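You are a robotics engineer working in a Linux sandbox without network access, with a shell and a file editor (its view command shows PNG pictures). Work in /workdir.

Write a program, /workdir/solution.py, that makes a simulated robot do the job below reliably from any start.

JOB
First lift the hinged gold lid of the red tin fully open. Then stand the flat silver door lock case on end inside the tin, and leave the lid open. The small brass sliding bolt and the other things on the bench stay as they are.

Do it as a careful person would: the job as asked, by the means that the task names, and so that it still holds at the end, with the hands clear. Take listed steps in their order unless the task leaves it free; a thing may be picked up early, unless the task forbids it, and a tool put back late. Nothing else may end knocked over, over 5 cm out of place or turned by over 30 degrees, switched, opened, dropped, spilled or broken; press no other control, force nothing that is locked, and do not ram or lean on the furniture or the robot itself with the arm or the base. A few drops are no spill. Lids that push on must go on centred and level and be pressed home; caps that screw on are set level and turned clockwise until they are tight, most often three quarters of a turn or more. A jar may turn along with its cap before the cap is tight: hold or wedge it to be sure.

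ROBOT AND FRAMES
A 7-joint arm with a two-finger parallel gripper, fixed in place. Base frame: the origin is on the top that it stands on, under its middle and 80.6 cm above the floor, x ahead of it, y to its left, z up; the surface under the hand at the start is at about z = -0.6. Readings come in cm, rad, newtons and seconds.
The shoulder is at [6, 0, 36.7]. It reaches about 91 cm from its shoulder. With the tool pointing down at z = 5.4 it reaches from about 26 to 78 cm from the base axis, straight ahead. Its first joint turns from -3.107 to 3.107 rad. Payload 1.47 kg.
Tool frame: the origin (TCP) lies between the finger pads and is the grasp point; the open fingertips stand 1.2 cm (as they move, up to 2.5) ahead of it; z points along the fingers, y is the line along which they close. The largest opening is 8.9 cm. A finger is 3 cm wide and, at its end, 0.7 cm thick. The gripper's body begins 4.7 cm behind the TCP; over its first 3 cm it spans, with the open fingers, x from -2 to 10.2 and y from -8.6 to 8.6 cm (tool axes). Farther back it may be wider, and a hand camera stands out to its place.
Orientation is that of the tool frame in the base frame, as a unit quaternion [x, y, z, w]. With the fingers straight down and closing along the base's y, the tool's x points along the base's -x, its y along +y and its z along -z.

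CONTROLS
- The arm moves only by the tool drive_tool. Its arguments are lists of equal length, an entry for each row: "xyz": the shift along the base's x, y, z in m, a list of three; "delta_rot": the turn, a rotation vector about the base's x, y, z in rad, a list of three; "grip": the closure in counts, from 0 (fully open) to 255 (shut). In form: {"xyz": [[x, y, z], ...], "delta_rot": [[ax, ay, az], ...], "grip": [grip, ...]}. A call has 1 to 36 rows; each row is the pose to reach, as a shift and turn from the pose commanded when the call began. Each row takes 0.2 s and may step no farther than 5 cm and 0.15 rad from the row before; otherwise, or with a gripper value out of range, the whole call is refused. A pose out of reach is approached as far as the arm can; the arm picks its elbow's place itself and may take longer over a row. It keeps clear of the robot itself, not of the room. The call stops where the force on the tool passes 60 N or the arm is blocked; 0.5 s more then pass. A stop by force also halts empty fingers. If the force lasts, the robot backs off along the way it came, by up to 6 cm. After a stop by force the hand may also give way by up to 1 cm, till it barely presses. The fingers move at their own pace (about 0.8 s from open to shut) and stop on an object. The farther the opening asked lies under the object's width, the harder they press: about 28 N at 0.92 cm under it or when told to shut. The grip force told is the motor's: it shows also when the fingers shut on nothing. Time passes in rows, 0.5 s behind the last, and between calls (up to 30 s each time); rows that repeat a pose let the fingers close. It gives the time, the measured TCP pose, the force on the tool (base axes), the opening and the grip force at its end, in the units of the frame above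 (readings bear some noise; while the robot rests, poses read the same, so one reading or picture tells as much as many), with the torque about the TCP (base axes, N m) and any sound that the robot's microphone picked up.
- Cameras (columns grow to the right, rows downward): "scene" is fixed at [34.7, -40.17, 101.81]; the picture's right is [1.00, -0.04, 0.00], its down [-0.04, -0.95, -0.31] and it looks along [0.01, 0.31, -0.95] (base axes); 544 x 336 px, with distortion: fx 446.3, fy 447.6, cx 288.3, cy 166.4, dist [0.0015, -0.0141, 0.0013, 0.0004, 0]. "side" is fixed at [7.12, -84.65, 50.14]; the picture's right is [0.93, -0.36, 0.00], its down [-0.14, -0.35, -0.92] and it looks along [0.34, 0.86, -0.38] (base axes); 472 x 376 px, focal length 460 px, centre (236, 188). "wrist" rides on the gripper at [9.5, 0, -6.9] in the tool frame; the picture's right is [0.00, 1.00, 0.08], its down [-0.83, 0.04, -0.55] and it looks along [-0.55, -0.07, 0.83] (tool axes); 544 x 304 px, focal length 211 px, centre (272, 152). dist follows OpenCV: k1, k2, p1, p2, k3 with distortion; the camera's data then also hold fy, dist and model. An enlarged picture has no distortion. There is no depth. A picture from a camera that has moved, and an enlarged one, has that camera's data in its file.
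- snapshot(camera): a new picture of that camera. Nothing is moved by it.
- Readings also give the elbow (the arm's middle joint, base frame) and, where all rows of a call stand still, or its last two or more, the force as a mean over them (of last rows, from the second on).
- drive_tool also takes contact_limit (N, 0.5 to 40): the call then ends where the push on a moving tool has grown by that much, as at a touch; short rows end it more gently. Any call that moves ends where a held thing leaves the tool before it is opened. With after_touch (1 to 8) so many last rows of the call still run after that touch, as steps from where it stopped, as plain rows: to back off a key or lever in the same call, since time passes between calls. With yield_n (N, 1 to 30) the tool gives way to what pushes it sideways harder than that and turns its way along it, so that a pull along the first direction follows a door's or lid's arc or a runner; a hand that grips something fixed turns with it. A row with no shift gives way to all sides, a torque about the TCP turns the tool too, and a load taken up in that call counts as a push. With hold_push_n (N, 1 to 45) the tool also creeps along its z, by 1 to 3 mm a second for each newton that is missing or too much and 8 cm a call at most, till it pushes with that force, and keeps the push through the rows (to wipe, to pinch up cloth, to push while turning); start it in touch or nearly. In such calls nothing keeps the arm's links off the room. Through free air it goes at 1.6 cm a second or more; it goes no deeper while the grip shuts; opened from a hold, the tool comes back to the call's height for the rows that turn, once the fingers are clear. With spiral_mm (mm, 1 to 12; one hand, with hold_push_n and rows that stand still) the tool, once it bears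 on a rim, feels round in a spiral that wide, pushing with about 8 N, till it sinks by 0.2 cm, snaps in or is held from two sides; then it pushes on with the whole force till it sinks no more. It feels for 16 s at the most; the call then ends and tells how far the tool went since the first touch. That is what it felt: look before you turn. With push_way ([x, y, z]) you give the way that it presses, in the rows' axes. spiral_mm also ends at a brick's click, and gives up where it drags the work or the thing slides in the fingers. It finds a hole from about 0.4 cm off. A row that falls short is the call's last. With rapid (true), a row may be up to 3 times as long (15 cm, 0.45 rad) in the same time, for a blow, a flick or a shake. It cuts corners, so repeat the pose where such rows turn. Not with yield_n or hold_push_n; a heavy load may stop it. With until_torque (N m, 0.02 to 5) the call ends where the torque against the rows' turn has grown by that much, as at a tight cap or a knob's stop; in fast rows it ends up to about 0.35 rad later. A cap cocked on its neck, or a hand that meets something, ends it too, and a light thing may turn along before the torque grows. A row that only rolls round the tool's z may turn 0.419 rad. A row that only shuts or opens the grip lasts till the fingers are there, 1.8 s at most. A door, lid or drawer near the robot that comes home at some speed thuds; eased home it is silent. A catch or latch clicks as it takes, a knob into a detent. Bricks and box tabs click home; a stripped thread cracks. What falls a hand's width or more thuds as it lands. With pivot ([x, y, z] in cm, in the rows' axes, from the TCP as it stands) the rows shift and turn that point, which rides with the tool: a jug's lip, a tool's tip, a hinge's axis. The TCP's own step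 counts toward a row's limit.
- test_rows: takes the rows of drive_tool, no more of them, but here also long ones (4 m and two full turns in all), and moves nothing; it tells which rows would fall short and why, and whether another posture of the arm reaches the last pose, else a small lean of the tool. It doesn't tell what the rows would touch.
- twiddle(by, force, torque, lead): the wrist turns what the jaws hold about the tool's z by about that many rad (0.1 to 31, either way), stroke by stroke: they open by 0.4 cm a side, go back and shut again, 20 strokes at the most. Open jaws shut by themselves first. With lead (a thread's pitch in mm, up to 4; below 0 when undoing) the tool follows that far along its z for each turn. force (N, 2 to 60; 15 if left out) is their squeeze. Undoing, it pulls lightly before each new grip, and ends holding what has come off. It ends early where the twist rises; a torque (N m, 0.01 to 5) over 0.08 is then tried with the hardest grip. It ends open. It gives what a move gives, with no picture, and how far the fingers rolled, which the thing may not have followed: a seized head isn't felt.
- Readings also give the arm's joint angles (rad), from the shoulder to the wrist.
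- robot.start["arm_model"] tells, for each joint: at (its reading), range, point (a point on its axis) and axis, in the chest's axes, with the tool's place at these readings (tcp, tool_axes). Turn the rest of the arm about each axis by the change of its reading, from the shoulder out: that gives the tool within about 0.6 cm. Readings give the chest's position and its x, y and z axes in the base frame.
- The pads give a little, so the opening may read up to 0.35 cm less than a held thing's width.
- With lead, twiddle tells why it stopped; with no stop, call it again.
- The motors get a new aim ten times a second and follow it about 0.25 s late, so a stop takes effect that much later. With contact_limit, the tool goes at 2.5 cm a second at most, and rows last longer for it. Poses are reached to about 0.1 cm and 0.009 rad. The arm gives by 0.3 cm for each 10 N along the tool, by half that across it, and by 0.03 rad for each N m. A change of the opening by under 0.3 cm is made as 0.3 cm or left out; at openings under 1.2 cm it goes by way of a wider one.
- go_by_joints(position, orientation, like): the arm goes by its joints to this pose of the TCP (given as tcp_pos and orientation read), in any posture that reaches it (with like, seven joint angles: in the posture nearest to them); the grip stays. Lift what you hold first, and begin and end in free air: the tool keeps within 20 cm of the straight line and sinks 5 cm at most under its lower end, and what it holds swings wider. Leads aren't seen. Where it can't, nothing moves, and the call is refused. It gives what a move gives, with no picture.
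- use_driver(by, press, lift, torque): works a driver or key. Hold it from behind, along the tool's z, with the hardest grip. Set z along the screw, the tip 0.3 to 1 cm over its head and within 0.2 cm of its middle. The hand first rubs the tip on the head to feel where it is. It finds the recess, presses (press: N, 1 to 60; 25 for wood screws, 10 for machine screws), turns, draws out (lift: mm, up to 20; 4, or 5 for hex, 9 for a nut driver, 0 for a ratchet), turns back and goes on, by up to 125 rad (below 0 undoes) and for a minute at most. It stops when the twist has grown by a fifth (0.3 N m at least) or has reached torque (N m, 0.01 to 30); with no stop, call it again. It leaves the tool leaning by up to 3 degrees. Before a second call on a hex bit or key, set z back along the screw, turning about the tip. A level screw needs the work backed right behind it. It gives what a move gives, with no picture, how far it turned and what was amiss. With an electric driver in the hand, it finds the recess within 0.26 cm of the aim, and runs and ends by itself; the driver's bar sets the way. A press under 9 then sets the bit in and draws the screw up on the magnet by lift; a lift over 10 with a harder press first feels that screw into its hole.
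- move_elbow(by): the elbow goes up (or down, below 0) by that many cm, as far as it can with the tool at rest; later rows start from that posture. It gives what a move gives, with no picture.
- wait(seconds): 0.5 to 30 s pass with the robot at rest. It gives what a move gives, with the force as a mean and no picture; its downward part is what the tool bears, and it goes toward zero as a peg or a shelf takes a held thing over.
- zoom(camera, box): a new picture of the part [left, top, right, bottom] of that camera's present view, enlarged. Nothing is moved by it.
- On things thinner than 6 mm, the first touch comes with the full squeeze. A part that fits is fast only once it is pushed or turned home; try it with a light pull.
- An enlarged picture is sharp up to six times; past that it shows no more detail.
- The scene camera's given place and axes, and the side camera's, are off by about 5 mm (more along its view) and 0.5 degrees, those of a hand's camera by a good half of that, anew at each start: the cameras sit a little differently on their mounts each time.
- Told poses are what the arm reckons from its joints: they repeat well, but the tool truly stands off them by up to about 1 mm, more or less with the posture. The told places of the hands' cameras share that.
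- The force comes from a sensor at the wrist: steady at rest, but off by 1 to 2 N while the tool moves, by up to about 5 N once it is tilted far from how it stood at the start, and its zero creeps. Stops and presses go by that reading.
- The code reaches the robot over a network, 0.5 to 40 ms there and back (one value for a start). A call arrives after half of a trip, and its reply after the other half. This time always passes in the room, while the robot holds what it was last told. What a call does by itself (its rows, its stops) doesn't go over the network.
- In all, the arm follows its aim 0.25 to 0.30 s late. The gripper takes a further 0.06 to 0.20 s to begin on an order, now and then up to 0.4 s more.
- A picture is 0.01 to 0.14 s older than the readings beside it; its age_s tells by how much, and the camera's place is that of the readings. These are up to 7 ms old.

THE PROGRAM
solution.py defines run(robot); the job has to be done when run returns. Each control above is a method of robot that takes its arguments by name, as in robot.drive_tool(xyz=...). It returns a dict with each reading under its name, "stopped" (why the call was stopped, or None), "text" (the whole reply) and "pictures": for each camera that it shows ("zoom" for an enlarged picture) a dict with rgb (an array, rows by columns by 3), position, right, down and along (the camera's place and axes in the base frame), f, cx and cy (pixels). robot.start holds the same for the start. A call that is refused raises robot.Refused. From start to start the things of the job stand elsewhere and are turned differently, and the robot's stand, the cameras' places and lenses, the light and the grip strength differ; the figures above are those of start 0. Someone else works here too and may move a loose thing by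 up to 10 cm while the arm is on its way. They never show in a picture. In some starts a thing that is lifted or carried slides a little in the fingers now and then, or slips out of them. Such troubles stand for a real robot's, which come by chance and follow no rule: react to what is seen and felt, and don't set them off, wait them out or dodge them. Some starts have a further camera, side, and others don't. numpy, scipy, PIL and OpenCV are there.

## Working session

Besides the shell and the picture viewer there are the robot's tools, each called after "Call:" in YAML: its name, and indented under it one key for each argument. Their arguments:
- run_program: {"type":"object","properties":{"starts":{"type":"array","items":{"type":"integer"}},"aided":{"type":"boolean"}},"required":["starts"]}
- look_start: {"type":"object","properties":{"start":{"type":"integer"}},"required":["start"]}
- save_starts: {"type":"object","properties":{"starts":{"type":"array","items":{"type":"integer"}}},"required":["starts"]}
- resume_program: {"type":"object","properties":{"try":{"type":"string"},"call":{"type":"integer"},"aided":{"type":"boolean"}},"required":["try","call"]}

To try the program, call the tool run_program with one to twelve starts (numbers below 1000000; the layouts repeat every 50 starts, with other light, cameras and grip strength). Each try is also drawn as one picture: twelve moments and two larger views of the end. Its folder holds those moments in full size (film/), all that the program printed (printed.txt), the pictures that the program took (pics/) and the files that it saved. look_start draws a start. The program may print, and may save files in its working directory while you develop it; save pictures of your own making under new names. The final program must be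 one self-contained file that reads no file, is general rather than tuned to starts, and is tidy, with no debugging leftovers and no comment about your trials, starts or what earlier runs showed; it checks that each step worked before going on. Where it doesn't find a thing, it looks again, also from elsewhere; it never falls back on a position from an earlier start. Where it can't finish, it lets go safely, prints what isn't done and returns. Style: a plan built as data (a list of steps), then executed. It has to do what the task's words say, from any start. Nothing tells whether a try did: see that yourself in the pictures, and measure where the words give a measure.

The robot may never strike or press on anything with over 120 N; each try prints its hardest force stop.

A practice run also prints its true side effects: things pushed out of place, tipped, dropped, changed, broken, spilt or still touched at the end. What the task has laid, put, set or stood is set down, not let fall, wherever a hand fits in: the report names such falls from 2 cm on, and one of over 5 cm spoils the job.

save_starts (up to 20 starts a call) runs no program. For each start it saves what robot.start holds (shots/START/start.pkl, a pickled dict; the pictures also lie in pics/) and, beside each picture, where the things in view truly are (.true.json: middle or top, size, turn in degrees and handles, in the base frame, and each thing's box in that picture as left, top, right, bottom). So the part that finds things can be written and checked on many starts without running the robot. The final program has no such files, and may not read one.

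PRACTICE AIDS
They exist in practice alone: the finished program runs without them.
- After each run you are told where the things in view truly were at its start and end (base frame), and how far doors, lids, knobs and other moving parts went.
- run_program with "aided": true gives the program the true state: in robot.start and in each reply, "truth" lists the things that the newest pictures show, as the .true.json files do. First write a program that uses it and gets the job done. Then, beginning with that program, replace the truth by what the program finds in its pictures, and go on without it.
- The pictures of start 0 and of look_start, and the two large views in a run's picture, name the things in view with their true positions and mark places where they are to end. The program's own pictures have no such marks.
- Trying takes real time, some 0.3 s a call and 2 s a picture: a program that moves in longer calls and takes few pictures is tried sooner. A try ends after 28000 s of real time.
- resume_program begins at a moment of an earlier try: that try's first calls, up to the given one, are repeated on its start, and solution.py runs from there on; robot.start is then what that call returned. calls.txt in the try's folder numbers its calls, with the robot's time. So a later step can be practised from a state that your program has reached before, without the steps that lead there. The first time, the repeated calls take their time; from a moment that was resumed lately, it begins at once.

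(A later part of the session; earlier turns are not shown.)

Call:
run_program:
  starts: [0,27,3,28,37,24]
  aided: true

```text
start 0: the program ran to its end; ended at 121 s after 82 calls; force stops 0; side effects: none; picture: runs/009_start0/film.png
truly, at the start (base frame, cm): spiced caddy lid middle [34.5, -29.6, 11.8], turned to 11.7 degrees (shut 0.0, open 105.0); lock case middle [64.1, -5.6, 0.5], turned -6.0 degrees; grinding disc middle [61.7, 8.5, 9.3], turned 11.0 degrees; bolt knob middle [49.6, -7.2, 0.6], slid to -0.0 (shut 0.0, open 2.9); barrel bolt middle [50.0, -7.5, 0.3], turned -43.0 degrees; blue clamp jaw middle [36.7, -3.1, 0.4], slid to -3.45 (shut -3.4, open 10.8); gauge fence middle [41.4, 6.4, 1.5], slid to 0.0 (shut 0.0, open 8.2); sliding clamp middle [36.9, -5.0, 0.4], turned -49.0 degrees; pencil gauge middle [39.3, 8.7, 1.5], turned -48.0 degrees; digital caliper middle [30.4, -13.8, -0.1], turned -54.0 degrees; spiced tea caddy middle [34.4, -29.6, 4.9], turned -24.0 degrees; caliper jaw middle [27.8, -8.1, 0.1], slid to -0.0 (shut 0.0, open 11.0); large screw box middle [63.6, 7.7, 4.2], turned -11.0 degrees
truly, at the end (base frame, cm): spiced caddy lid middle [37.5, -24.7, 15.0], turned to 104.7 degrees (shut 0.0, open 105.0); lock case middle [34.6, -29.6, 5.7], turned -76.0 degrees; inside of the spiced caddy top [34.9, -30.0, -0.4], turned -26.0 degrees; lock latch middle [36.3, -32.7, 4.4], slid to -0.0 (shut 0.0, open 1.1); spiced tea caddy middle [34.9, -30.0, 4.9], turned -26.0 degrees; digital caliper middle [30.4, -13.8, -0.1], turned -54.0 degrees; caliper jaw middle [27.8, -8.1, 0.1], slid to -0.0 (shut 0.0, open 11.0); blue clamp jaw middle [36.7, -3.1, 0.4], slid to -3.45 (shut -3.4, open 10.8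); bolt knob middle [49.6, -7.2, 0.6], slid to -0.0 (shut 0.0, open 2.9)
truly, parts that move: spiced caddy lid turns from 0 (shut) to 105 (open) degrees: 11.7 at the start, 11.7 to 105 on the way, 104.7 at the end; bolt knob slides from 0 (shut) to 29 (open) mm: -0 at the start, -0 to -0 on the way, -0 at the end; blue clamp jaw slides from -34 (shut) to 108 (open) mm: -34.5 at the start, -34.5 to -34.5 on the way, -34.5 at the end; gauge fence slides from 0 (shut) to 82 (open) mm: 0 at the start, 0 to 0 on the way, 0 at the end; caliper jaw slides from 0 (shut) to 110 (open) mm: -0 at the start, -0 to -0 on the way, -0 at the end; strap hinge leaf turns from 0 (shut) to 175 (open) degrees: -0 at the start, -0 to -0 on the way, -0 at the end; lock latch slides from 0 (shut) to 11 (open) mm: -0 at the start, -0 to -0 on the way, -0 at the end; top leg of the rule turns from 0 (shut) to 180 (open) degrees: 0 at the start, 0 to 0 on the way, 0 at the end
[side-15 12 to 105] gap 2.89 2.89/2.88 f [-0.1  0.2 -1.4] dq 0.01 -> 104.9 [0. 0. 0.]
pick -1 45 1.5 2.8 gap 5.07/5.03 held [0.1  0.08 0.03] 0 5.07 -3.56 refused [-0.14  0.48 -0.02  2.53 -0.14 -0.64  0.04] [-0.67 -0.23 -0.01  2.48  0.4   0.21  0.52]
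refused [-0.14  0.48 -0.02  2.53 -0.14 -0.64  0.04] [-0.67 -0.2   0.    1.7   0.4   0.21  0.52]
above [0.   0.13 0.05] 61 5.07 -3.19 seat stopped in row 29 [-0.03  0.05  0.17] [-0.1  0.1 -2.9] END 84 104.7 tin [ 0.51 -0.46 -0.02] lock [-0.53 -0.44 -1.31]

start 27: the program ran to its end; ended at 120 s after 89 calls; force stops 0; side effects: none; picture: runs/009_start27/film.png
truly, at the start (base frame, cm): spiced caddy lid middle [74.5, -41.6, 13.2], turned to 17.7 degrees (shut 0.0, open 105.0); lock case middle [84.0, -19.5, 0.2], turned -7.0 degrees
truly, at the end (base frame, cm): spiced caddy lid middle [78.2, -37.3, 16.1], turned to 64.9 degrees (shut 0.0, open 105.0); lock case middle [75.1, -38.8, 5.9], turned -29.0 degrees; spiced tea caddy middle [75.7, -39.0, 5.1], turned -55.0 degrees; lock latch middle [78.7, -37.8, 4.4], slid to 0.25 (shut 0.0, open 1.2); bolt knob middle [67.1, -22.3, 0.4], slid to -0.0 (shut 0.0, open 3.1); barrel bolt middle [67.6, -22.6, 0.0], turned -36.0 degrees; digital caliper middle [49.3, -29.2, -0.4], turned -41.0 degrees; door spindle middle [87.6, -28.6, -0.6], turned 24.0 degrees; door spindle middle [84.6, -24.7, -0.6], turned -4.0 degrees; blue clamp jaw middle [55.5, -18.0, 0.1], slid to -3.62 (shut -3.6, open 11.4); caliper jaw middle [45.5, -24.2, -0.2], slid to -0.0 (shut 0.0, open 11.0)
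truly, parts that move: spiced caddy lid turns from 0 (shut) to 105 (open) degrees: 17.7 at the start, 17.2 to 105 on the way, 64.9 at the end; bevel tongue turns from 0 (shut) to 90 (open) degrees: 0 at the start, 0 to 0 on the way, 0 at the end; brass butt hinge leaf turns from 0 (shut) to 175 (open) degrees: -0 at the start, -0 to -0 on the way, -0 at the end; red clamp jaw slides from -36 (shut) to 114 (open) mm: -36.2 at the start, -36.2 to -36.2 on the way, -36.2 at the end; bolt knob slides from 0 (shut) to 31 (open) mm: -0 at the start, -0 to -0 on the way, -0 at the end; lock latch slides from 0 (shut) to 12 (open) mm: -0 at the start, -0 to 2.5 on the way, 2.5 at the end; blue clamp jaw slides from -36 (shut) to 114 (open) mm: -36.2 at the start, -36.2 to -36.2 on the way, -36.2 at the end; strap hinge leaf turns from 0 (shut) to 175 (open) degrees: -0 at the start, -0 to -0 on the way, -0 at the end
[deep30 18 to 105] gap 0.83 0.83/0.63 f [1.  0.9 3.1] dq 0.01  ! away None 0.6
-> 105.0 [-0.1 -0.3  0. ]
pick -1 50 3.3 1.9 MOVED low lock case [84.0, -19.5, 0.2] [91.6, -21.4, 0.2]
pick -1 45 0.6 1.8  ! down stopped in row 9: the force on the tool changed by as much as was asked; the commanded pose now lies on the row's line, as far along as the tool got 0.61
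gap 5.51/5.52  ! lift None 0.69
held [-6.01  0.06  1.2 ] 71 5.51 -5.08 above [-0.57 -0.02  1.01] 95 5.51 -4.75 seat stopped in row 13 [ 0.02 -0.    9.58] [ 0.2 -0.4 -2.5] END 63 64.9 tin [ 1.36  2.69 -0.31] lock [ 0.06  2.91 -1.47]

start 3: the program ran to its end; ended at 143 s after 99 calls; force stops 0; side effects: none; picture: runs/009_start3/film.png
truly, at the start (base frame, cm): spiced caddy lid middle [3.9, -52.2, 12.6], turned to -0.0 degrees (shut 0.0, open 105.0); lock case middle [47.1, -48.2, 1.0], turned -50.0 degrees; gauge fence middle [33.9, -25.1, 2.0], slid to 0.0 (shut 0.0, open 8.4); grinding disc middle [58.7, -34.4, 9.1], turned -63.0 degrees; pencil gauge middle [33.4, -22.0, 2.0], turned -82.0 degrees; blue clamp jaw middle [26.6, -28.6, 0.9], slid to -3.64 (shut -3.6, open 11.4); bolt knob middle [31.7, -41.2, 1.1], slid to -0.0 (shut 0.0, open 2.8); barrel bolt middle [32.1, -41.5, 0.7], turned -34.0 degrees; sliding clamp middle [25.5, -30.4, 0.9], turned -87.0 degrees
truly, at the end (base frame, cm): spiced caddy lid middle [5.0, -45.8, 17.1], turned to 104.3 degrees (shut 0.0, open 105.0); lock case middle [2.4, -52.4, 7.1], turned 46.0 degrees; inside of the spiced caddy top [3.6, -52.2, 0.1], turned -12.0 degrees; lock latch middle [4.9, -49.4, 5.4], slid to -0.0 (shut 0.0, open 1.2); spiced tea caddy middle [3.6, -52.2, 6.0], turned -12.0 degrees; digital caliper middle [12.5, -33.9, 0.3], turned -71.0 degrees; caliper jaw middle [11.7, -27.7, 0.6], slid to -0.0 (shut 0.0, open 11.0)
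truly, parts that move: spiced caddy lid turns from 0 (shut) to 105 (open) degrees: -0 at the start, -0 to 105 on the way, 104.3 at the end; gauge fence slides from 0 (shut) to 84 (open) mm: 0 at the start, 0 to 0 on the way, 0 at the end; blue clamp jaw slides from -36 (shut) to 114 (open) mm: -36.4 at the start, -36.4 to -36.4 on the way, -36.4 at the end; bolt knob slides from 0 (shut) to 28 (open) mm: -0 at the start, -0 to -0 on the way, -0 at the end; strap hinge leaf turns from 0 (shut) to 175 (open) degrees: -0 at the start, -0 to -0 on the way, -0 at the end; driver chuck turns from 0 (shut) to 360 (open) degrees: 0 at the start, 0 to 0 on the way, 0 at the end; bevel tongue turns from 0 (shut) to 90 (open) degrees: 0 at the start, 0 to 0 on the way, 0 at the end; brass butt hinge leaf turns from 0 (shut) to 175 (open) degrees: -0 at the start, -0 to -0 on the way, -0 at the end
[side-75 -0 to 105] gap 3.16 3.16/3.20 f [-0.8  3.4 -1.2] dq 0.03 -> 104.7 [-0.1  0.2  0. ]
pick -1 45 0.0 1.7 MOVED low lock case [47.1, -48.2, 1.0] [43.5, -43.1, 1.0]
pick -1 45 0.0 1.7 gap 5.60/5.59 held [-0.03  0.04 -0.34] 0 5.6 -5.83 above [-0.08  0.05 -0.33] 62 5.6 -5.21 seat stopped in row 31 [ 0.03  0.03 -0.12] [ 0.2  0.4 -3. ] END 90 104.3 tin [-0.3 -0.1  0. ] lock [-1.18 -0.4  -1.12]

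start 28: the program ran to its end; ended at 127 s after 87 calls; force stops 0; side effects: none; picture: runs/009_start28/film.png
truly, at the start (base frame, cm): spiced caddy lid middle [52.3, -14.9, 11.1], turned to -0.0 degrees (shut 0.0, open 105.0); lock case middle [63.5, -3.2, 0.6], turned -15.0 degrees; inside of the spiced caddy top [52.2, -14.8, -0.3], turned 18.0 degrees; spiced tea caddy middle [52.2, -14.8, 5.1], turned 18.0 degrees; blue clamp jaw middle [38.5, -1.6, 0.5], slid to -3.32 (shut -3.3, open 10.4)
truly, at the end (base frame, cm): spiced caddy lid middle [47.7, -10.0, 15.4], turned to 85.1 degrees (shut 0.0, open 105.0); lock case middle [50.4, -13.2, 5.8], turned 2.0 degrees; inside of the spiced caddy top [50.9, -13.0, -0.3], turned 47.0 degrees; lock latch middle [54.0, -12.8, 4.5], slid to -0.0 (shut 0.0, open 1.1); spiced tea caddy middle [50.9, -13.0, 5.1], turned 47.0 degrees; door spindle middle [65.6, -12.8, -0.1], turned 8.0 degrees; door spindle middle [63.6, -9.1, -0.1], turned -11.0 degrees; bolt knob middle [48.7, 3.8, 0.8], slid to -0.0 (shut 0.0, open 2.9); blue clamp jaw middle [38.5, -1.6, 0.5], slid to -3.32 (shut -3.3, open 10.4); barrel bolt middle [49.2, 3.7, 0.4], turned -11.0 degrees; sliding clamp middle [38.5, -3.4, 0.5], turned -54.0 degrees; grinding disc middle [66.5, 13.9, 8.4], turned -33.0 degrees; digital caliper middle [26.1, -11.4, 0.1], turned -52.0 degrees; large screw box middle [67.3, 11.8, 3.8], turned -55.0 degrees; gauge fence middle [38.4, 9.2, 1.6], slid to 0.0 (shut 0.0, open 8.0)
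truly, parts that move: spiced caddy lid turns from 0 (shut) to 105 (open) degrees: -0 at the start, -0 to 105 on the way, 85.1 at the end; blue clamp jaw slides from -33 (shut) to 104 (open) mm: -33.2 at the start, -33.2 to -33.2 on the way, -33.2 at the end; gauge fence slides from 0 (shut) to 80 (open) mm: 0 at the start, 0 to 0 on the way, 0 at the end; bolt knob slides from 0 (shut) to 29 (open) mm: -0 at the start, -0 to -0 on the way, -0 at the end; strap hinge leaf turns from 0 (shut) to 175 (open) degrees: -0 at the start, -0 to -0 on the way, -0 at the end; lock latch slides from 0 (shut) to 11 (open) mm: -0 at the start, -0 to -0 on the way, -0 at the end; caliper jaw slides from 0 (shut) to 110 (open) mm: -0 at the start, -0 to -0 on the way, -0 at the end
[side-75 -0 to 105] gap 2.89 2.89/2.88 f [0.1 1.1 3.5] dq 0.04 -> 104.1 [0.04 0.11 0.01]
pick -1 40 4.5 2.4 MOVED hover spiced tea caddy [52.2, -14.7, 5.1] [52.6, -13.6, 5.1]
gap 5.11/5.03 held [-0.02 -0.11  0.04] 0 5.11 -3.44 above [-0.11 -0.18  0.06] 62 5.11 -3.56 seat stopped in row 15 [0.01 0.06 7.09] [-0.4 -0.3 -2.2] END 90 85.1 tin [-1.32  1.79  0.5 ] lock [-2.03  0.68 -1.41]

start 37: the program ran to its end; ended at 141 s after 104 calls; force stops 0; side effects: none; picture: runs/009_start37/film.png
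truly, at the start (base frame, cm): spiced caddy lid middle [67.4, -45.4, 10.1], turned to -0.0 degrees (shut 0.0, open 105.0); lock case middle [83.3, -25.1, 0.0], turned 2.0 degrees; inside of the spiced caddy top [67.4, -45.5, -0.8], turned -167.0 degrees; pencil gauge middle [57.0, -10.8, 1.1], turned -57.0 degrees; bevel tongue middle [41.5, 2.4, 1.1], turned to 0.0 degrees (shut 0.0, open 90.0); steel butt hinge leaf middle [55.8, 1.8, -0.8], turned to -0.0 degrees (shut 0.0, open 175.0); steel butt hinge middle [53.2, 4.7, -0.8], turned -47.0 degrees; masking film roll middle [69.5, 11.5, 6.5], turned -50.0 degrees; gauge fence middle [58.6, -13.4, 1.2], slid to 0.0 (shut 0.0, open 8.2); sliding bevel middle [41.6, 2.2, -0.1], turned -50.0 degrees; strap hinge middle [59.1, -2.3, -0.8], turned -38.0 degrees; brass butt hinge leaf middle [47.4, 7.8, -0.8], turned to -0.0 degrees (shut 0.0, open 175.0); red clamp jaw middle [37.9, -5.4, 0.0], slid to -3.34 (shut -3.3, open 10.5); brass butt hinge middle [45.2, 10.2, -0.8], turned -48.0 degrees; strap hinge leaf middle [64.6, -6.6, -0.8], turned to -0.0 degrees (shut 0.0, open 175.0); sliding clamp middle [38.2, -7.2, 0.0], turned -50.0 degrees
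truly, at the end (base frame, cm): spiced caddy lid middle [69.1, -51.3, 14.1], turned to 104.8 degrees (shut 0.0, open 105.0); lock case middle [68.6, -47.0, 5.5], turned 168.0 degrees; inside of the spiced caddy top [68.0, -45.6, -0.8], turned -168.0 degrees; lock latch middle [65.4, -46.5, 3.9], slid to 0.0 (shut 0.0, open 1.0); spiced tea caddy middle [68.0, -45.6, 4.3], turned -168.0 degrees; bolt knob middle [65.4, -25.0, 0.3], slid to 0.0 (shut 0.0, open 3.0); digital caliper middle [47.4, -37.5, -0.5], turned -87.0 degrees; barrel bolt middle [65.8, -25.3, -0.1], turned -44.0 degrees; caliper jaw middle [48.4, -31.3, -0.3], slid to -0.0 (shut 0.0, open 11.0); blue clamp jaw middle [56.2, -21.6, 0.0], slid to -3.34 (shut -3.3, open 10.5); door spindle middle [81.8, -30.8, -0.6], turned 11.0 degrees; door spindle middle [84.7, -36.6, -0.6], turned 34.0 degrees; sliding clamp middle [56.7, -23.4, 0.0], turned -41.0 degrees; gauge fence middle [58.6, -13.4, 1.2], slid to 0.0 (shut 0.0, open 8.2)
truly, parts that move: spiced caddy lid turns from 0 (shut) to 105 (open) degrees: -0 at the start, -0 to 105 on the way, 104.8 at the end; bevel tongue turns from 0 (shut) to 90 (open) degrees: 0 at the start, 0 to 0 on the way, 0 at the end; steel butt hinge leaf turns from 0 (shut) to 175 (open) degrees: -0 at the start, -0 to -0 on the way, -0 at the end; gauge fence slides from 0 (shut) to 82 (open) mm: 0 at the start, 0 to 0 on the way, 0 at the end; brass butt hinge leaf turns from 0 (shut) to 175 (open) degrees: -0 at the start, -0 to -0 on the way, -0 at the end; red clamp jaw slides from -33 (shut) to 105 (open) mm: -33.4 at the start, -33.4 to -33.4 on the way, -33.4 at the end; strap hinge leaf turns from 0 (shut) to 175 (open) degrees: -0 at the start, -0 to -0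 on the way, -0 at the end; top leg of the rule turns from 0 (shut) to 180 (open) degrees: 0 at the start, 0 to 0 on the way, 0 at the end
[side-15 -0 to 51] gap 2.76 2.76/2.78 f [ 0.4 -0.6  0.1] dq 0.01 -> 51.1 [-0.06 -0.19 -0.01]
[deep-90 51 to 105] gap 0.71 0.78/0.56 f [ 0.8 -0.8 -0.8] dq 0.03 -> 105.0 [-0.02 -0.18 -0.02]
pick -1 50 0.2 3.4 MOVED low lock case [83.3, -25.1, 0.0] [76.6, -23.6, 0.0]
pick -1 45 0.0 3.5 gap 4.87/4.86 held [ 0.01  0.   -0.18] 0 4.87 -2.8 above [-0.02 -0.02 -0.23] 62 4.87 -2.42 seat stopped in row 28 [-0.04 -0.01  0.03] [-0.1 -0.3 -1.9] END 90 104.8 tin [ 0.58 -0.18 -0.02] lock [ 1.15 -0.56 -0.84]

start 24: the program ran to its end; ended at 111 s after 75 calls; force stops 0; side effects: none; picture: runs/009_start24/film.png
truly, at the start (base frame, cm): spiced caddy lid middle [68.2, -8.7, 12.4], turned to 7.7 degrees (shut 0.0, open 105.0); lock case middle [75.9, 39.1, 0.2], turned 34.0 degrees; inside of the spiced caddy top [68.1, -8.7, -0.8], turned 50.0 degrees; pencil gauge middle [45.9, 30.2, 0.9], turned -7.0 degrees; masking film roll middle [41.7, 57.3, 6.3], turned -7.0 degrees; steel butt hinge leaf middle [37.9, 38.4, -0.8], turned to -0.0 degrees (shut 0.0, open 175.0); bevel tongue middle [27.5, 32.3, 1.0], turned to 0.0 degrees (shut 0.0, open 90.0); strap hinge middle [40.9, 38.4, -0.8], turned -7.0 degrees; gauge fence middle [48.6, 29.9, 1.0], slid to 0.0 (shut 0.0, open 7.4); steel butt hinge middle [34.0, 38.8, -0.8], turned -6.0 degrees; sliding bevel middle [27.7, 32.3, -0.1], turned 10.0 degrees; strap hinge leaf middle [48.0, 37.5, -0.8], turned to -0.0 degrees (shut 0.0, open 175.0); brass butt hinge leaf middle [28.3, 41.0, -0.8], turned to -0.0 degrees (shut 0.0, open 175.0); red clamp jaw middle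 [30.3, 23.4, 0.1], slid to -3.62 (shut -3.6, open 11.4); brass butt hinge middle [25.1, 41.8, -0.8], turned -14.0 degrees; grinding disc middle [64.1, 51.6, 7.6], turned 13.0 degrees
truly, at the end (base frame, cm): spiced caddy lid middle [62.9, -4.5, 16.2], turned to 104.4 degrees (shut 0.0, open 105.0); lock case middle [67.1, -7.7, 7.3], turned -25.0 degrees; lock latch middle [70.2, -8.8, 4.7], slid to -0.0 (shut 0.0, open 1.2); spiced tea caddy middle [68.0, -8.7, 5.1], turned 51.0 degrees; digital caliper middle [55.8, 11.4, -0.5], turned -7.0 degrees
truly, parts that move: spiced caddy lid turns from 0 (shut) to 105 (open) degrees: 7.7 at the start, 7.7 to 105 on the way, 104.4 at the end; steel butt hinge leaf turns from 0 (shut) to 175 (open) degrees: -0 at the start, -0 to -0 on the way, -0 at the end; bevel tongue turns from 0 (shut) to 90 (open) degrees: 0 at the start, 0 to 0 on the way, 0 at the end; gauge fence slides from 0 (shut) to 74 (open) mm: 0 at the start, 0 to 0 on the way, 0 at the end; strap hinge leaf turns from 0 (shut) to 175 (open) degrees: -0 at the start, -0 to -0 on the way, -0 at the end; brass butt hinge leaf turns from 0 (shut) to 175 (open) degrees: -0 at the start, -0 to -0 on the way, -0 at the end; red clamp jaw slides from -36 (shut) to 114 (open) mm: -36.2 at the start, -36.2 to -36.2 on the way, -36.2 at the end; caliper jaw slides from 0 (shut) to 110 (open) mm: -0 at the start, -0 to -0 on the way, -0 at the end
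[face90 8 to 105] gap 0.44 0.44/0.37 f [-0.8  0.   3.8] dq 0.01 -> 104.8 [-0.08  0.03  0.01]
pick -1 50 0.2 2.8 gap 5.57/5.55 held [-0.02  0.08 -0.15] 0 5.57 -4.3 above [ 0.04 -0.03 -0.21] 62 5.57 -4.27 seat stopped in row 31 [-0.06 -0.05  0.02] [ 0.4 -0.1 -2.8] END 90 104.4 tin [-0.08  0.03  0.01] lock [-0.87  0.04 -0.14]
```

```bash
cd /workdir && ls && cat src/a_geometry.py src/b_arm.py
```

```text
base.py
cams.py
dev_aided.py
dev_collect.py
last.sh
mont.py
off1.py
pics
runs
shots
solution.py
src
start0
summ.py
truth.py
util.py
"""Open the hinged lid of the red tin, then stand the lock case on end inside it.

Lengths are in cm and angles in rad. A pose is a 4 x 4 matrix in the base frame.
The things are found by fitting edge models to pictures of the wrist camera, and
every grasp is chosen among many by reach and by clearance.
"""
from itertools import product

import cv2
import numpy as np
from scipy import ndimage
from scipy.optimize import least_squares
from scipy.spatial.transform import Rotation

X, Y, Z = np.eye(3)
DEG = np.pi / 180


class Trouble(Exception):
    """A step did not have the result that it should have."""


# ---------------------------------------------------------------- geometry

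def unit(v):
    v = np.asarray(v, float)
    return v / np.maximum(np.linalg.norm(v, axis=-1, keepdims=True), 1e-9)


def wrap(angle):
    return (angle + np.pi) % (2 * np.pi) - np.pi


def shift(*xyz):
    pose = np.eye(4)
    pose[:3, 3] = xyz
    return pose


def turn(axis, angle=1.0):
    pose = np.eye(4)
    pose[:3, :3] = cv2.Rodrigues(np.asarray(axis, float) * angle)[0]
    return pose


def inverse(pose):
    return np.linalg.inv(pose)


def apply(pose, points):
    """Points of a pose's own frame, in the outer frame. Several poses may be stacked."""
    points = np.asarray(points, float)
    origin = pose[..., :3, 3]
    return points @ np.swapaxes(pose[..., :3, :3], -1, -2) + (origin if points.ndim == 1 else origin[..., None, :])


def difference(a, b):
    """The shift and the rotation vector that lead from pose a to pose b."""
    rotation = b[..., :3, :3] @ np.swapaxes(a[..., :3, :3], -1, -2)
    return b[..., :3, 3] - a[..., :3, 3], Rotation.from_matrix(rotation).as_rotvec()


def between(poses, step, swing):
    """Poses along straight lines through the given ones, without the first."""
    path = []
    for a, b in zip(poses, poses[1:]):
        way, rotation = difference(a, b)
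        count = int(max(np.linalg.norm(way) / step, np.linalg.norm(rotation) / swing)) + 1
        for part in np.arange(1, count + 1) / count:
            pose = turn(rotation, part) @ a
            pose[:3, 3] = a[:3, 3] + part * way
            path.append(pose)
    return path


class Block:
    """A box between two corners, which are given in the frame of a pose."""

    def __init__(self, pose, low, high):
        low, high = np.asarray(low, float), np.asarray(high, float)
        self.pose = pose @ shift(*(low + high) / 2)
        self.half = np.abs(high - low) / 2

    def local(self, points):
        return (points - self.pose[:3, 3]) @ self.pose[:3, :3]

    def corners(self):
        return apply(self.pose, np.array(list(product((-1, 1), repeat=3))) * self.half)

    def distance(self, points):
        over = np.abs(self.local(points)) - self.half
        return np.linalg.norm(np.maximum(over, 0), axis=-1) + np.minimum(over.max(-1), 0)

    def hides(self, points, eye, grow=-0.04):
        """Which of the points this block hides from the eye."""
        start = self.local(points)
        way = self.local(eye) - start
        way[np.abs(way) < 1e-9] = 1e-9
        a, b = (-self.half - grow - start) / way, (self.half + grow - start) / way
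        return np.maximum(np.minimum(a, b).max(-1), 0) < np.minimum(np.maximum(a, b).min(-1), 1)


def level(height):
    """Everything below a height."""
    return Block(np.eye(4), (-200, -200, -100), (200, 200, height))


# ---------------------------------------------------------------- the arm

OPEN_GAP = 8.87
STAND = [Block(np.eye(4), (-13, -13.5, 0), (15, 22, 10)), Block(np.eye(4), (-14, 12, 0), (-5, 22, 150))]
COLUMN = Block(np.eye(4), (-1, -7, 0), (13, 7, 43))


def jaw_counts(gap):
    return int(round(255 * np.clip(1 - gap / OPEN_GAP, 0, 1)))


def jaw_link_angle(gap):
    return np.arccos((gap / 2 - 0.9) / 5.5)


def fingertip(gap):
    """How far the fingertips stand ahead of the TCP at this opening."""
    return 5.5 * np.sin(jaw_link_angle(gap)) - 3.0


def hand_balls(gap, camera):
    """The hand as balls (x, y, z, radius) in the tool frame."""
    tip, pad = fingertip(gap), gap / 2
    swing = jaw_link_angle(gap) - 0.43
    joint = np.array([pad + 1.1, tip - 4.6])
    knuckle = np.array([3.5 + 4.85 * np.cos(swing), -9.1 + 4.85 * np.sin(swing)])
    side = [(x, pad + 0.38, z, 0.4) for x in (-1.17, 1.17) for z in tip - np.linspace(0.33, 3.4, 7)]
    side += [(x, pad + 0.38, tip - 0.36, 0.4) for x in (-0.6, 0, 0.6)]
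    side += [(x, pad + 0.9, z, 0.5) for x in (-0.4, 0.4) for z in tip - np.linspace(1.25, 3.7, 4)]
    side += [(x, *joint, 0.75) for x in (-0.75, 0, 0.75)]
    side += [(0, *point, 0.8) for point in np.linspace(joint, knuckle, 5)[1:]]
    side += [(0, *(knuckle + part * ((3.5, -9.1) - knuckle)), 0.8) for part in (0.2, 0.4)]
    side += [(0, 3.0, -6.6, 2.5), (0, 1.0, -6.6, 2.5), (0, 2.3, -9.5, 3.0), (0, 1.5, -12.5, 3.5),
             (0, 0.6, -15, 4.0), (0, 3.8, -17.5, 1.4), (-4.6, 0.6, -8.8, 1.5), (-4.6, 0.6, -10.9, 1.5)]
    side = np.array(side)
    housing = apply(camera, (0, 0, -1.2))
    middle = [(0, 0, z, 4.3) for z in (-18, -21, -24)]
    middle += [(*housing, 2.1), (6.3, 0, -9.7, 1.2), (4.3, 0, -11, 1.2)]
    return np.vstack([side, side * (1, -1, 1, 1), middle])


def clearance(centres, radii, blocks):
    """The least distance between balls and blocks, for each set of balls."""
    return np.min([(block.distance(centres) - radii).min(-1) for block in blocks], axis=0)


def hand_clearance(poses, balls, blocks):
    return clearance(apply(np.asarray(poses), balls[:, :3]), balls[:, 3], blocks)


class Chain:
    """The arm's kinematics. Every method takes many postures at once."""

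    def __init__(self, start):
        model = start["arm_model"]
        chest, axes = np.array(start["chest position"]), np.array(start["chest axes"])
        self.zero = np.array(model["at"])
        self.low, self.high = np.array(model["range"]).T
        self.high[5] = min(self.high[5], 2.4)  # beyond this the hand folds onto the forearm
        self.points = chest + np.array(model["point"]) @ axes
        self.axes = unit(np.array(model["axis"]) @ axes)
        self.tool = shift(*(chest + np.array(model["tcp"]) @ axes))
        self.tool[:3, :3] = Rotation.from_matrix((np.array(model["tool_axes"]) @ axes).T).as_matrix()

    def bearing(self, point):
        way = np.asarray(point)[..., :2] - self.points[0, :2]
        return np.arctan2(way[..., 1], way[..., 0])

    def forward(self, joints):
        """The tool's pose, and a point and the axis of each joint."""
        rotation, origin = np.tile(np.eye(3), (len(joints), 1, 1)), np.zeros((len(joints), 3))
        points, axes = [], []
        for point, axis, angle in zip(self.points, self.axes, (joints - self.zero).T[..., None, None]):
            points.append(rotation @ point + origin)
            axes.append(rotation @ axis)
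            skew = np.cross(np.eye(3), axis)
            rotation = rotation @ (np.eye(3) + np.sin(angle) * skew + (1 - np.cos(angle)) * skew @ skew)
            origin = points[-1] - rotation @ point
        motion = np.tile(np.eye(4), (len(joints), 1, 1))
        motion[:, :3, :3], motion[:, :3, 3] = rotation, origin
        return motion @ self.tool, np.stack(points, 1), np.stack(axes, 1)

    def linearised(self, joints):
        """The tool's pose and its Jacobian, in which 30 cm count like one rad."""
        pose, points, axes = self.forward(joints)
        moves = np.cross(axes, pose[:, None, :3, 3] - points) / 30
        return pose, np.concatenate([moves, axes], -1).transpose(0, 2, 1)

    def solve(self, goals, joints, rounds, stiff_elbow=False):
        """Postures near the given ones for the goals, and which of them are usable."""
        freedom = np.array([1, 1, 0.15 if stiff_elbow else 1, 1, 1, 1, 1])
        for _ in range(rounds):
            pose, jacobian = self.linearised(joints)
            way, rotation = difference(pose, goals)
            error = np.hstack([way / 30, rotation])
            back = (jacobian * freedom ** 2).transpose(0, 2, 1)
            step = (back @ np.linalg.solve(jacobian @ back + 0.002 * np.eye(6), error[..., None]))[..., 0]
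            joints = joints + step / np.maximum(np.abs(step).max(1, keepdims=True) / 0.4, 1)
        return joints, np.linalg.norm(error, axis=1) < 0.004

    def slack(self, joints):
        return np.minimum(joints - self.low, self.high - joints).min(-1)

    def strain(self, joints):
        """A cost that grows near the joints' ends and near singular postures."""
        agility = np.linalg.svd(self.linearised(joints)[1], compute_uv=False)[:, -1]
        return (0.15 / np.maximum(self.slack(joints), 0.01)) ** 2 + (0.15 / np.maximum(agility, 0.01)) ** 2

    def postures(self, goals):
        """All kinds of posture with the elbow up that reach the goals: (goal's index, joints)."""
        goals = np.asarray(goals)
        kinds = np.array([(0, 0.3, swivel, 1.4, twist, bend, 0) for swivel in (0, -0.7, 0.7)
                          for twist, bend in ((0, 1.2), (1.6, 1.2), (-1.6, 1.2), (3.1, 1.0), (0, -0.8))])
        index = np.repeat(np.arange(len(goals)), len(kinds))
        seeds = np.tile(kinds, (len(goals), 1))
        seeds[:, 0] = self.bearing(apply(goals, (0, 0, -20)))[index]
        reached = self.forward(seeds)[0]
        across = np.einsum("nij,ni->nj", reached[:, :3, :3], goals[index, :3, 0])
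        seeds[:, 6] = np.arctan2(across[:, 1], across[:, 0])
        joints, good = self.solve(goals[index], seeds, 25, stiff_elbow=True)
        joints = wrap(joints)
        good &= (self.slack(joints) > 0.1) & (np.abs(joints[:, 2]) < 1.2) & (joints[:, 3] < 2.7)
        keys = np.column_stack([index, np.round(joints / 0.3)])[good]
        first = np.unique(keys, axis=0, return_index=True)[1]
        return index[good][first], joints[good][first]

    def follow(self, joints, paths):
        """Follow one path of poses from each posture: the postures, and the worst strain so far."""
        postures, strains = [], []
        for goals in np.swapaxes(paths, 0, 1):
            joints, good = self.solve(goals, joints, 5)
            postures.append(joints)
            strains.append(np.where(good & (self.slack(joints) > 0.05), self.strain(joints), np.inf))
        return np.stack(postures, 1), np.maximum.accumulate(np.stack(strains, 1), 1)

    def link_balls(self, joints):
        """The elbow, forearm and wrist as balls: their centres and radii."""
        _, points, axes = self.forward(joints)
        wrist, forearm, hinge = points[:, 5], axes[:, 4], axes[:, 5]
        centres = [points[:, 3], wrist + 4.5 * hinge, wrist - 4.5 * hinge]
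        centres += [wrist - back * forearm for back in (7, 14, 21, 28)]
        return np.stack(centres, 1), np.array([7.5, 5.2, 5.2, 7, 5.5, 5.5, 6])


class Arm:
    """Moves the robot and keeps its latest readings."""

    def __init__(self, robot):
        self.robot = robot
        self.chain = Chain(robot.start)
        self.asked_gap = OPEN_GAP
        self.read(robot.start)
        self.camera = inverse(self.pose) @ camera_pose(robot.start["pictures"]["wrist"])

    def read(self, reply):
        self.pose = shift(*reply["tcp_pos"])
        self.pose[:3, :3] = Rotation.from_quat(reply["orientation"]).as_matrix()
        self.joints = np.array(reply["joint angles"])
        self.gap = reply["finger_gap"]
        self.force = np.array(reply.get("mean force", reply["contact_force"]))
        return reply["stopped"]

    def wait(self, seconds=0.5):
        self.read(self.robot.wait(seconds=seconds))

    def rows(self, poses):
        ways, rotations = difference(self.pose, np.array(poses))
        return dict(xyz=(ways / 100).tolist(), delta_rot=rotations.tolist(),
                    grip=[jaw_counts(self.asked_gap)] * len(poses))

    def glide(self, poses, step=2.5, swing=0.1, **options):
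        """Move along straight lines through the poses. Tells why it stopped early, if it did."""
        path = between([self.pose, *poses], step, swing)
        for first in range(0, len(path), 36):
            stopped = self.read(self.robot.drive_tool(**self.rows(path[first:first + 36]), **options))
            if stopped:
                return stopped
        return None

    def can_glide(self, poses):
        return "row" not in str(self.robot.test_rows(**self.rows(poses)).get("would fall short"))

    def jaws(self, gap):
        self.asked_gap = gap
        self.read(self.robot.drive_tool(**self.rows([self.pose] * 2)))

    def off_by(self, pose):
        """How far the tool is from a pose; a turn counts by what it does 10 cm away."""
        way, rotation = difference(self.pose, pose)
        return np.linalg.norm(way) + 10 * np.linalg.norm(rotation)

    def balls(self, gap=None):
        return hand_balls(self.gap if gap is None else gap, self.camera)

    def room(self, joints, blocks, balls):
        """The clearance of the hand's balls and of the links in each posture."""
        postures = joints.reshape(-1, 7)
        hand = apply(self.chain.forward(postures)[0], balls[:, :3])
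        centres, radii = self.chain.link_balls(postures)
        rooms = [clearance(hand, balls[:, 3], [*blocks, *STAND, COLUMN]), clearance(centres, radii, blocks + STAND),
                 clearance(centres[:, 1:], radii[1:], [COLUMN])]
        return np.min(rooms, axis=0).reshape(joints.shape[:-1])

    def detours(self, goal, straight):
        """Lists of postures to pass on the way to the goal, the most direct first."""
        ends = np.array([self.joints, goal])
        steps = np.linspace(*ends, 5)
        poses = self.chain.forward(steps)[0]
        line = np.linspace(poses[0, :3, 3], poses[-1, :3, 3], 5)
        for extra in (0, 4, 8, 13) if straight else ():
            poses[:, :3, 3] = line + extra * Z
            joints, good = self.chain.solve(poses[1:-1], steps[1:-1], 12, stiff_elbow=True)
            if good.all() and self.chain.slack(joints).min() > 0.1 and np.abs(joints - steps[1:-1]).max() < 1:
                yield list(joints)
        raised, high = ends.copy(), ends.copy()
        raised[:, 1] = np.maximum(ends[:, 1] - 0.45, -0.5)
        high[:, 1:4] = (-0.2, 0, 1.7)
        yield from ([], [raised.mean(0)], list(raised), [high.mean(0)], list(high), [raised[0], *high, raised[1]])

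    def routes(self, goal, blocks, balls, straight=False):
        """Lists of postures that lead clear of the blocks to the goal posture."""
        needed = [min(2.5, self.room(np.array([self.joints, goal]), [block], balls).min() - 0.5) for block in blocks]
        for stops in self.detours(goal, straight):
            corners = [self.joints, *stops, goal]
            legs = list(zip(corners, corners[1:]))
            dense = np.vstack([np.linspace(a, b, 20) for a, b in legs])
            if all(self.room(dense, [block], balls).min() > least for block, least in zip(blocks, needed)):
                yield np.vstack([np.linspace(a, b, int(np.abs(b - a).max() / 1.6) + 2)[1:] for a, b in legs])

    def travel(self, goal, blocks, laden=None):
        """Go by the joints to the goal posture, if there is a way. A load stays over the straight line."""
        for route in self.routes(goal, blocks, self.balls() if laden is None else laden, laden is not None):
            try:
                for joints, pose in zip(route, self.chain.forward(route)[0]):
                    stopped = self.read(self.robot.go_by_joints(
                        position=pose[:3, 3].tolist(), like=joints.tolist(),
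                        orientation=Rotation.from_matrix(pose[:3, :3]).as_quat().tolist()))
                    if stopped:
                        raise Trouble(f"the arm stopped on its way ({stopped})")
                return True
            except self.robot.Refused:
                print('refused',self.joints,joints)
                continue
        return False

    def aim(self, target, sights, blocks, rolls=range(0, 360, 45)):
        """Point the wrist camera at the target. Sights are (azimuth, dip, distance), the best first."""
        goals, costs = [], []
        for (rank, (azimuth, dip, distance)), roll in product(enumerate(sights), rolls):
            eye = shift(*target) @ turn(Z, azimuth) @ turn(Y, np.pi / 2 + dip) @ shift(0, 0, -distance)
            goals.append(eye @ turn(Z, (90 + roll) * DEG) @ turn(X, -0.15) @ inverse(self.camera))
            costs.append(3.0 * rank)
        index, joints = self.chain.postures(goals)
        if len(index):
            cost = np.array(costs)[index] + self.chain.strain(joints) + np.abs(joints[:, 2])
            cost += 0.6 * np.linalg.norm(joints - self.joints, axis=1)
            cost[self.room(joints, blocks, self.balls()) < 2] = np.inf
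            for best in np.argsort(cost)[:6]:
                if np.isfinite(cost[best]) and self.travel(joints[best], blocks):
                    return True
        return False
```

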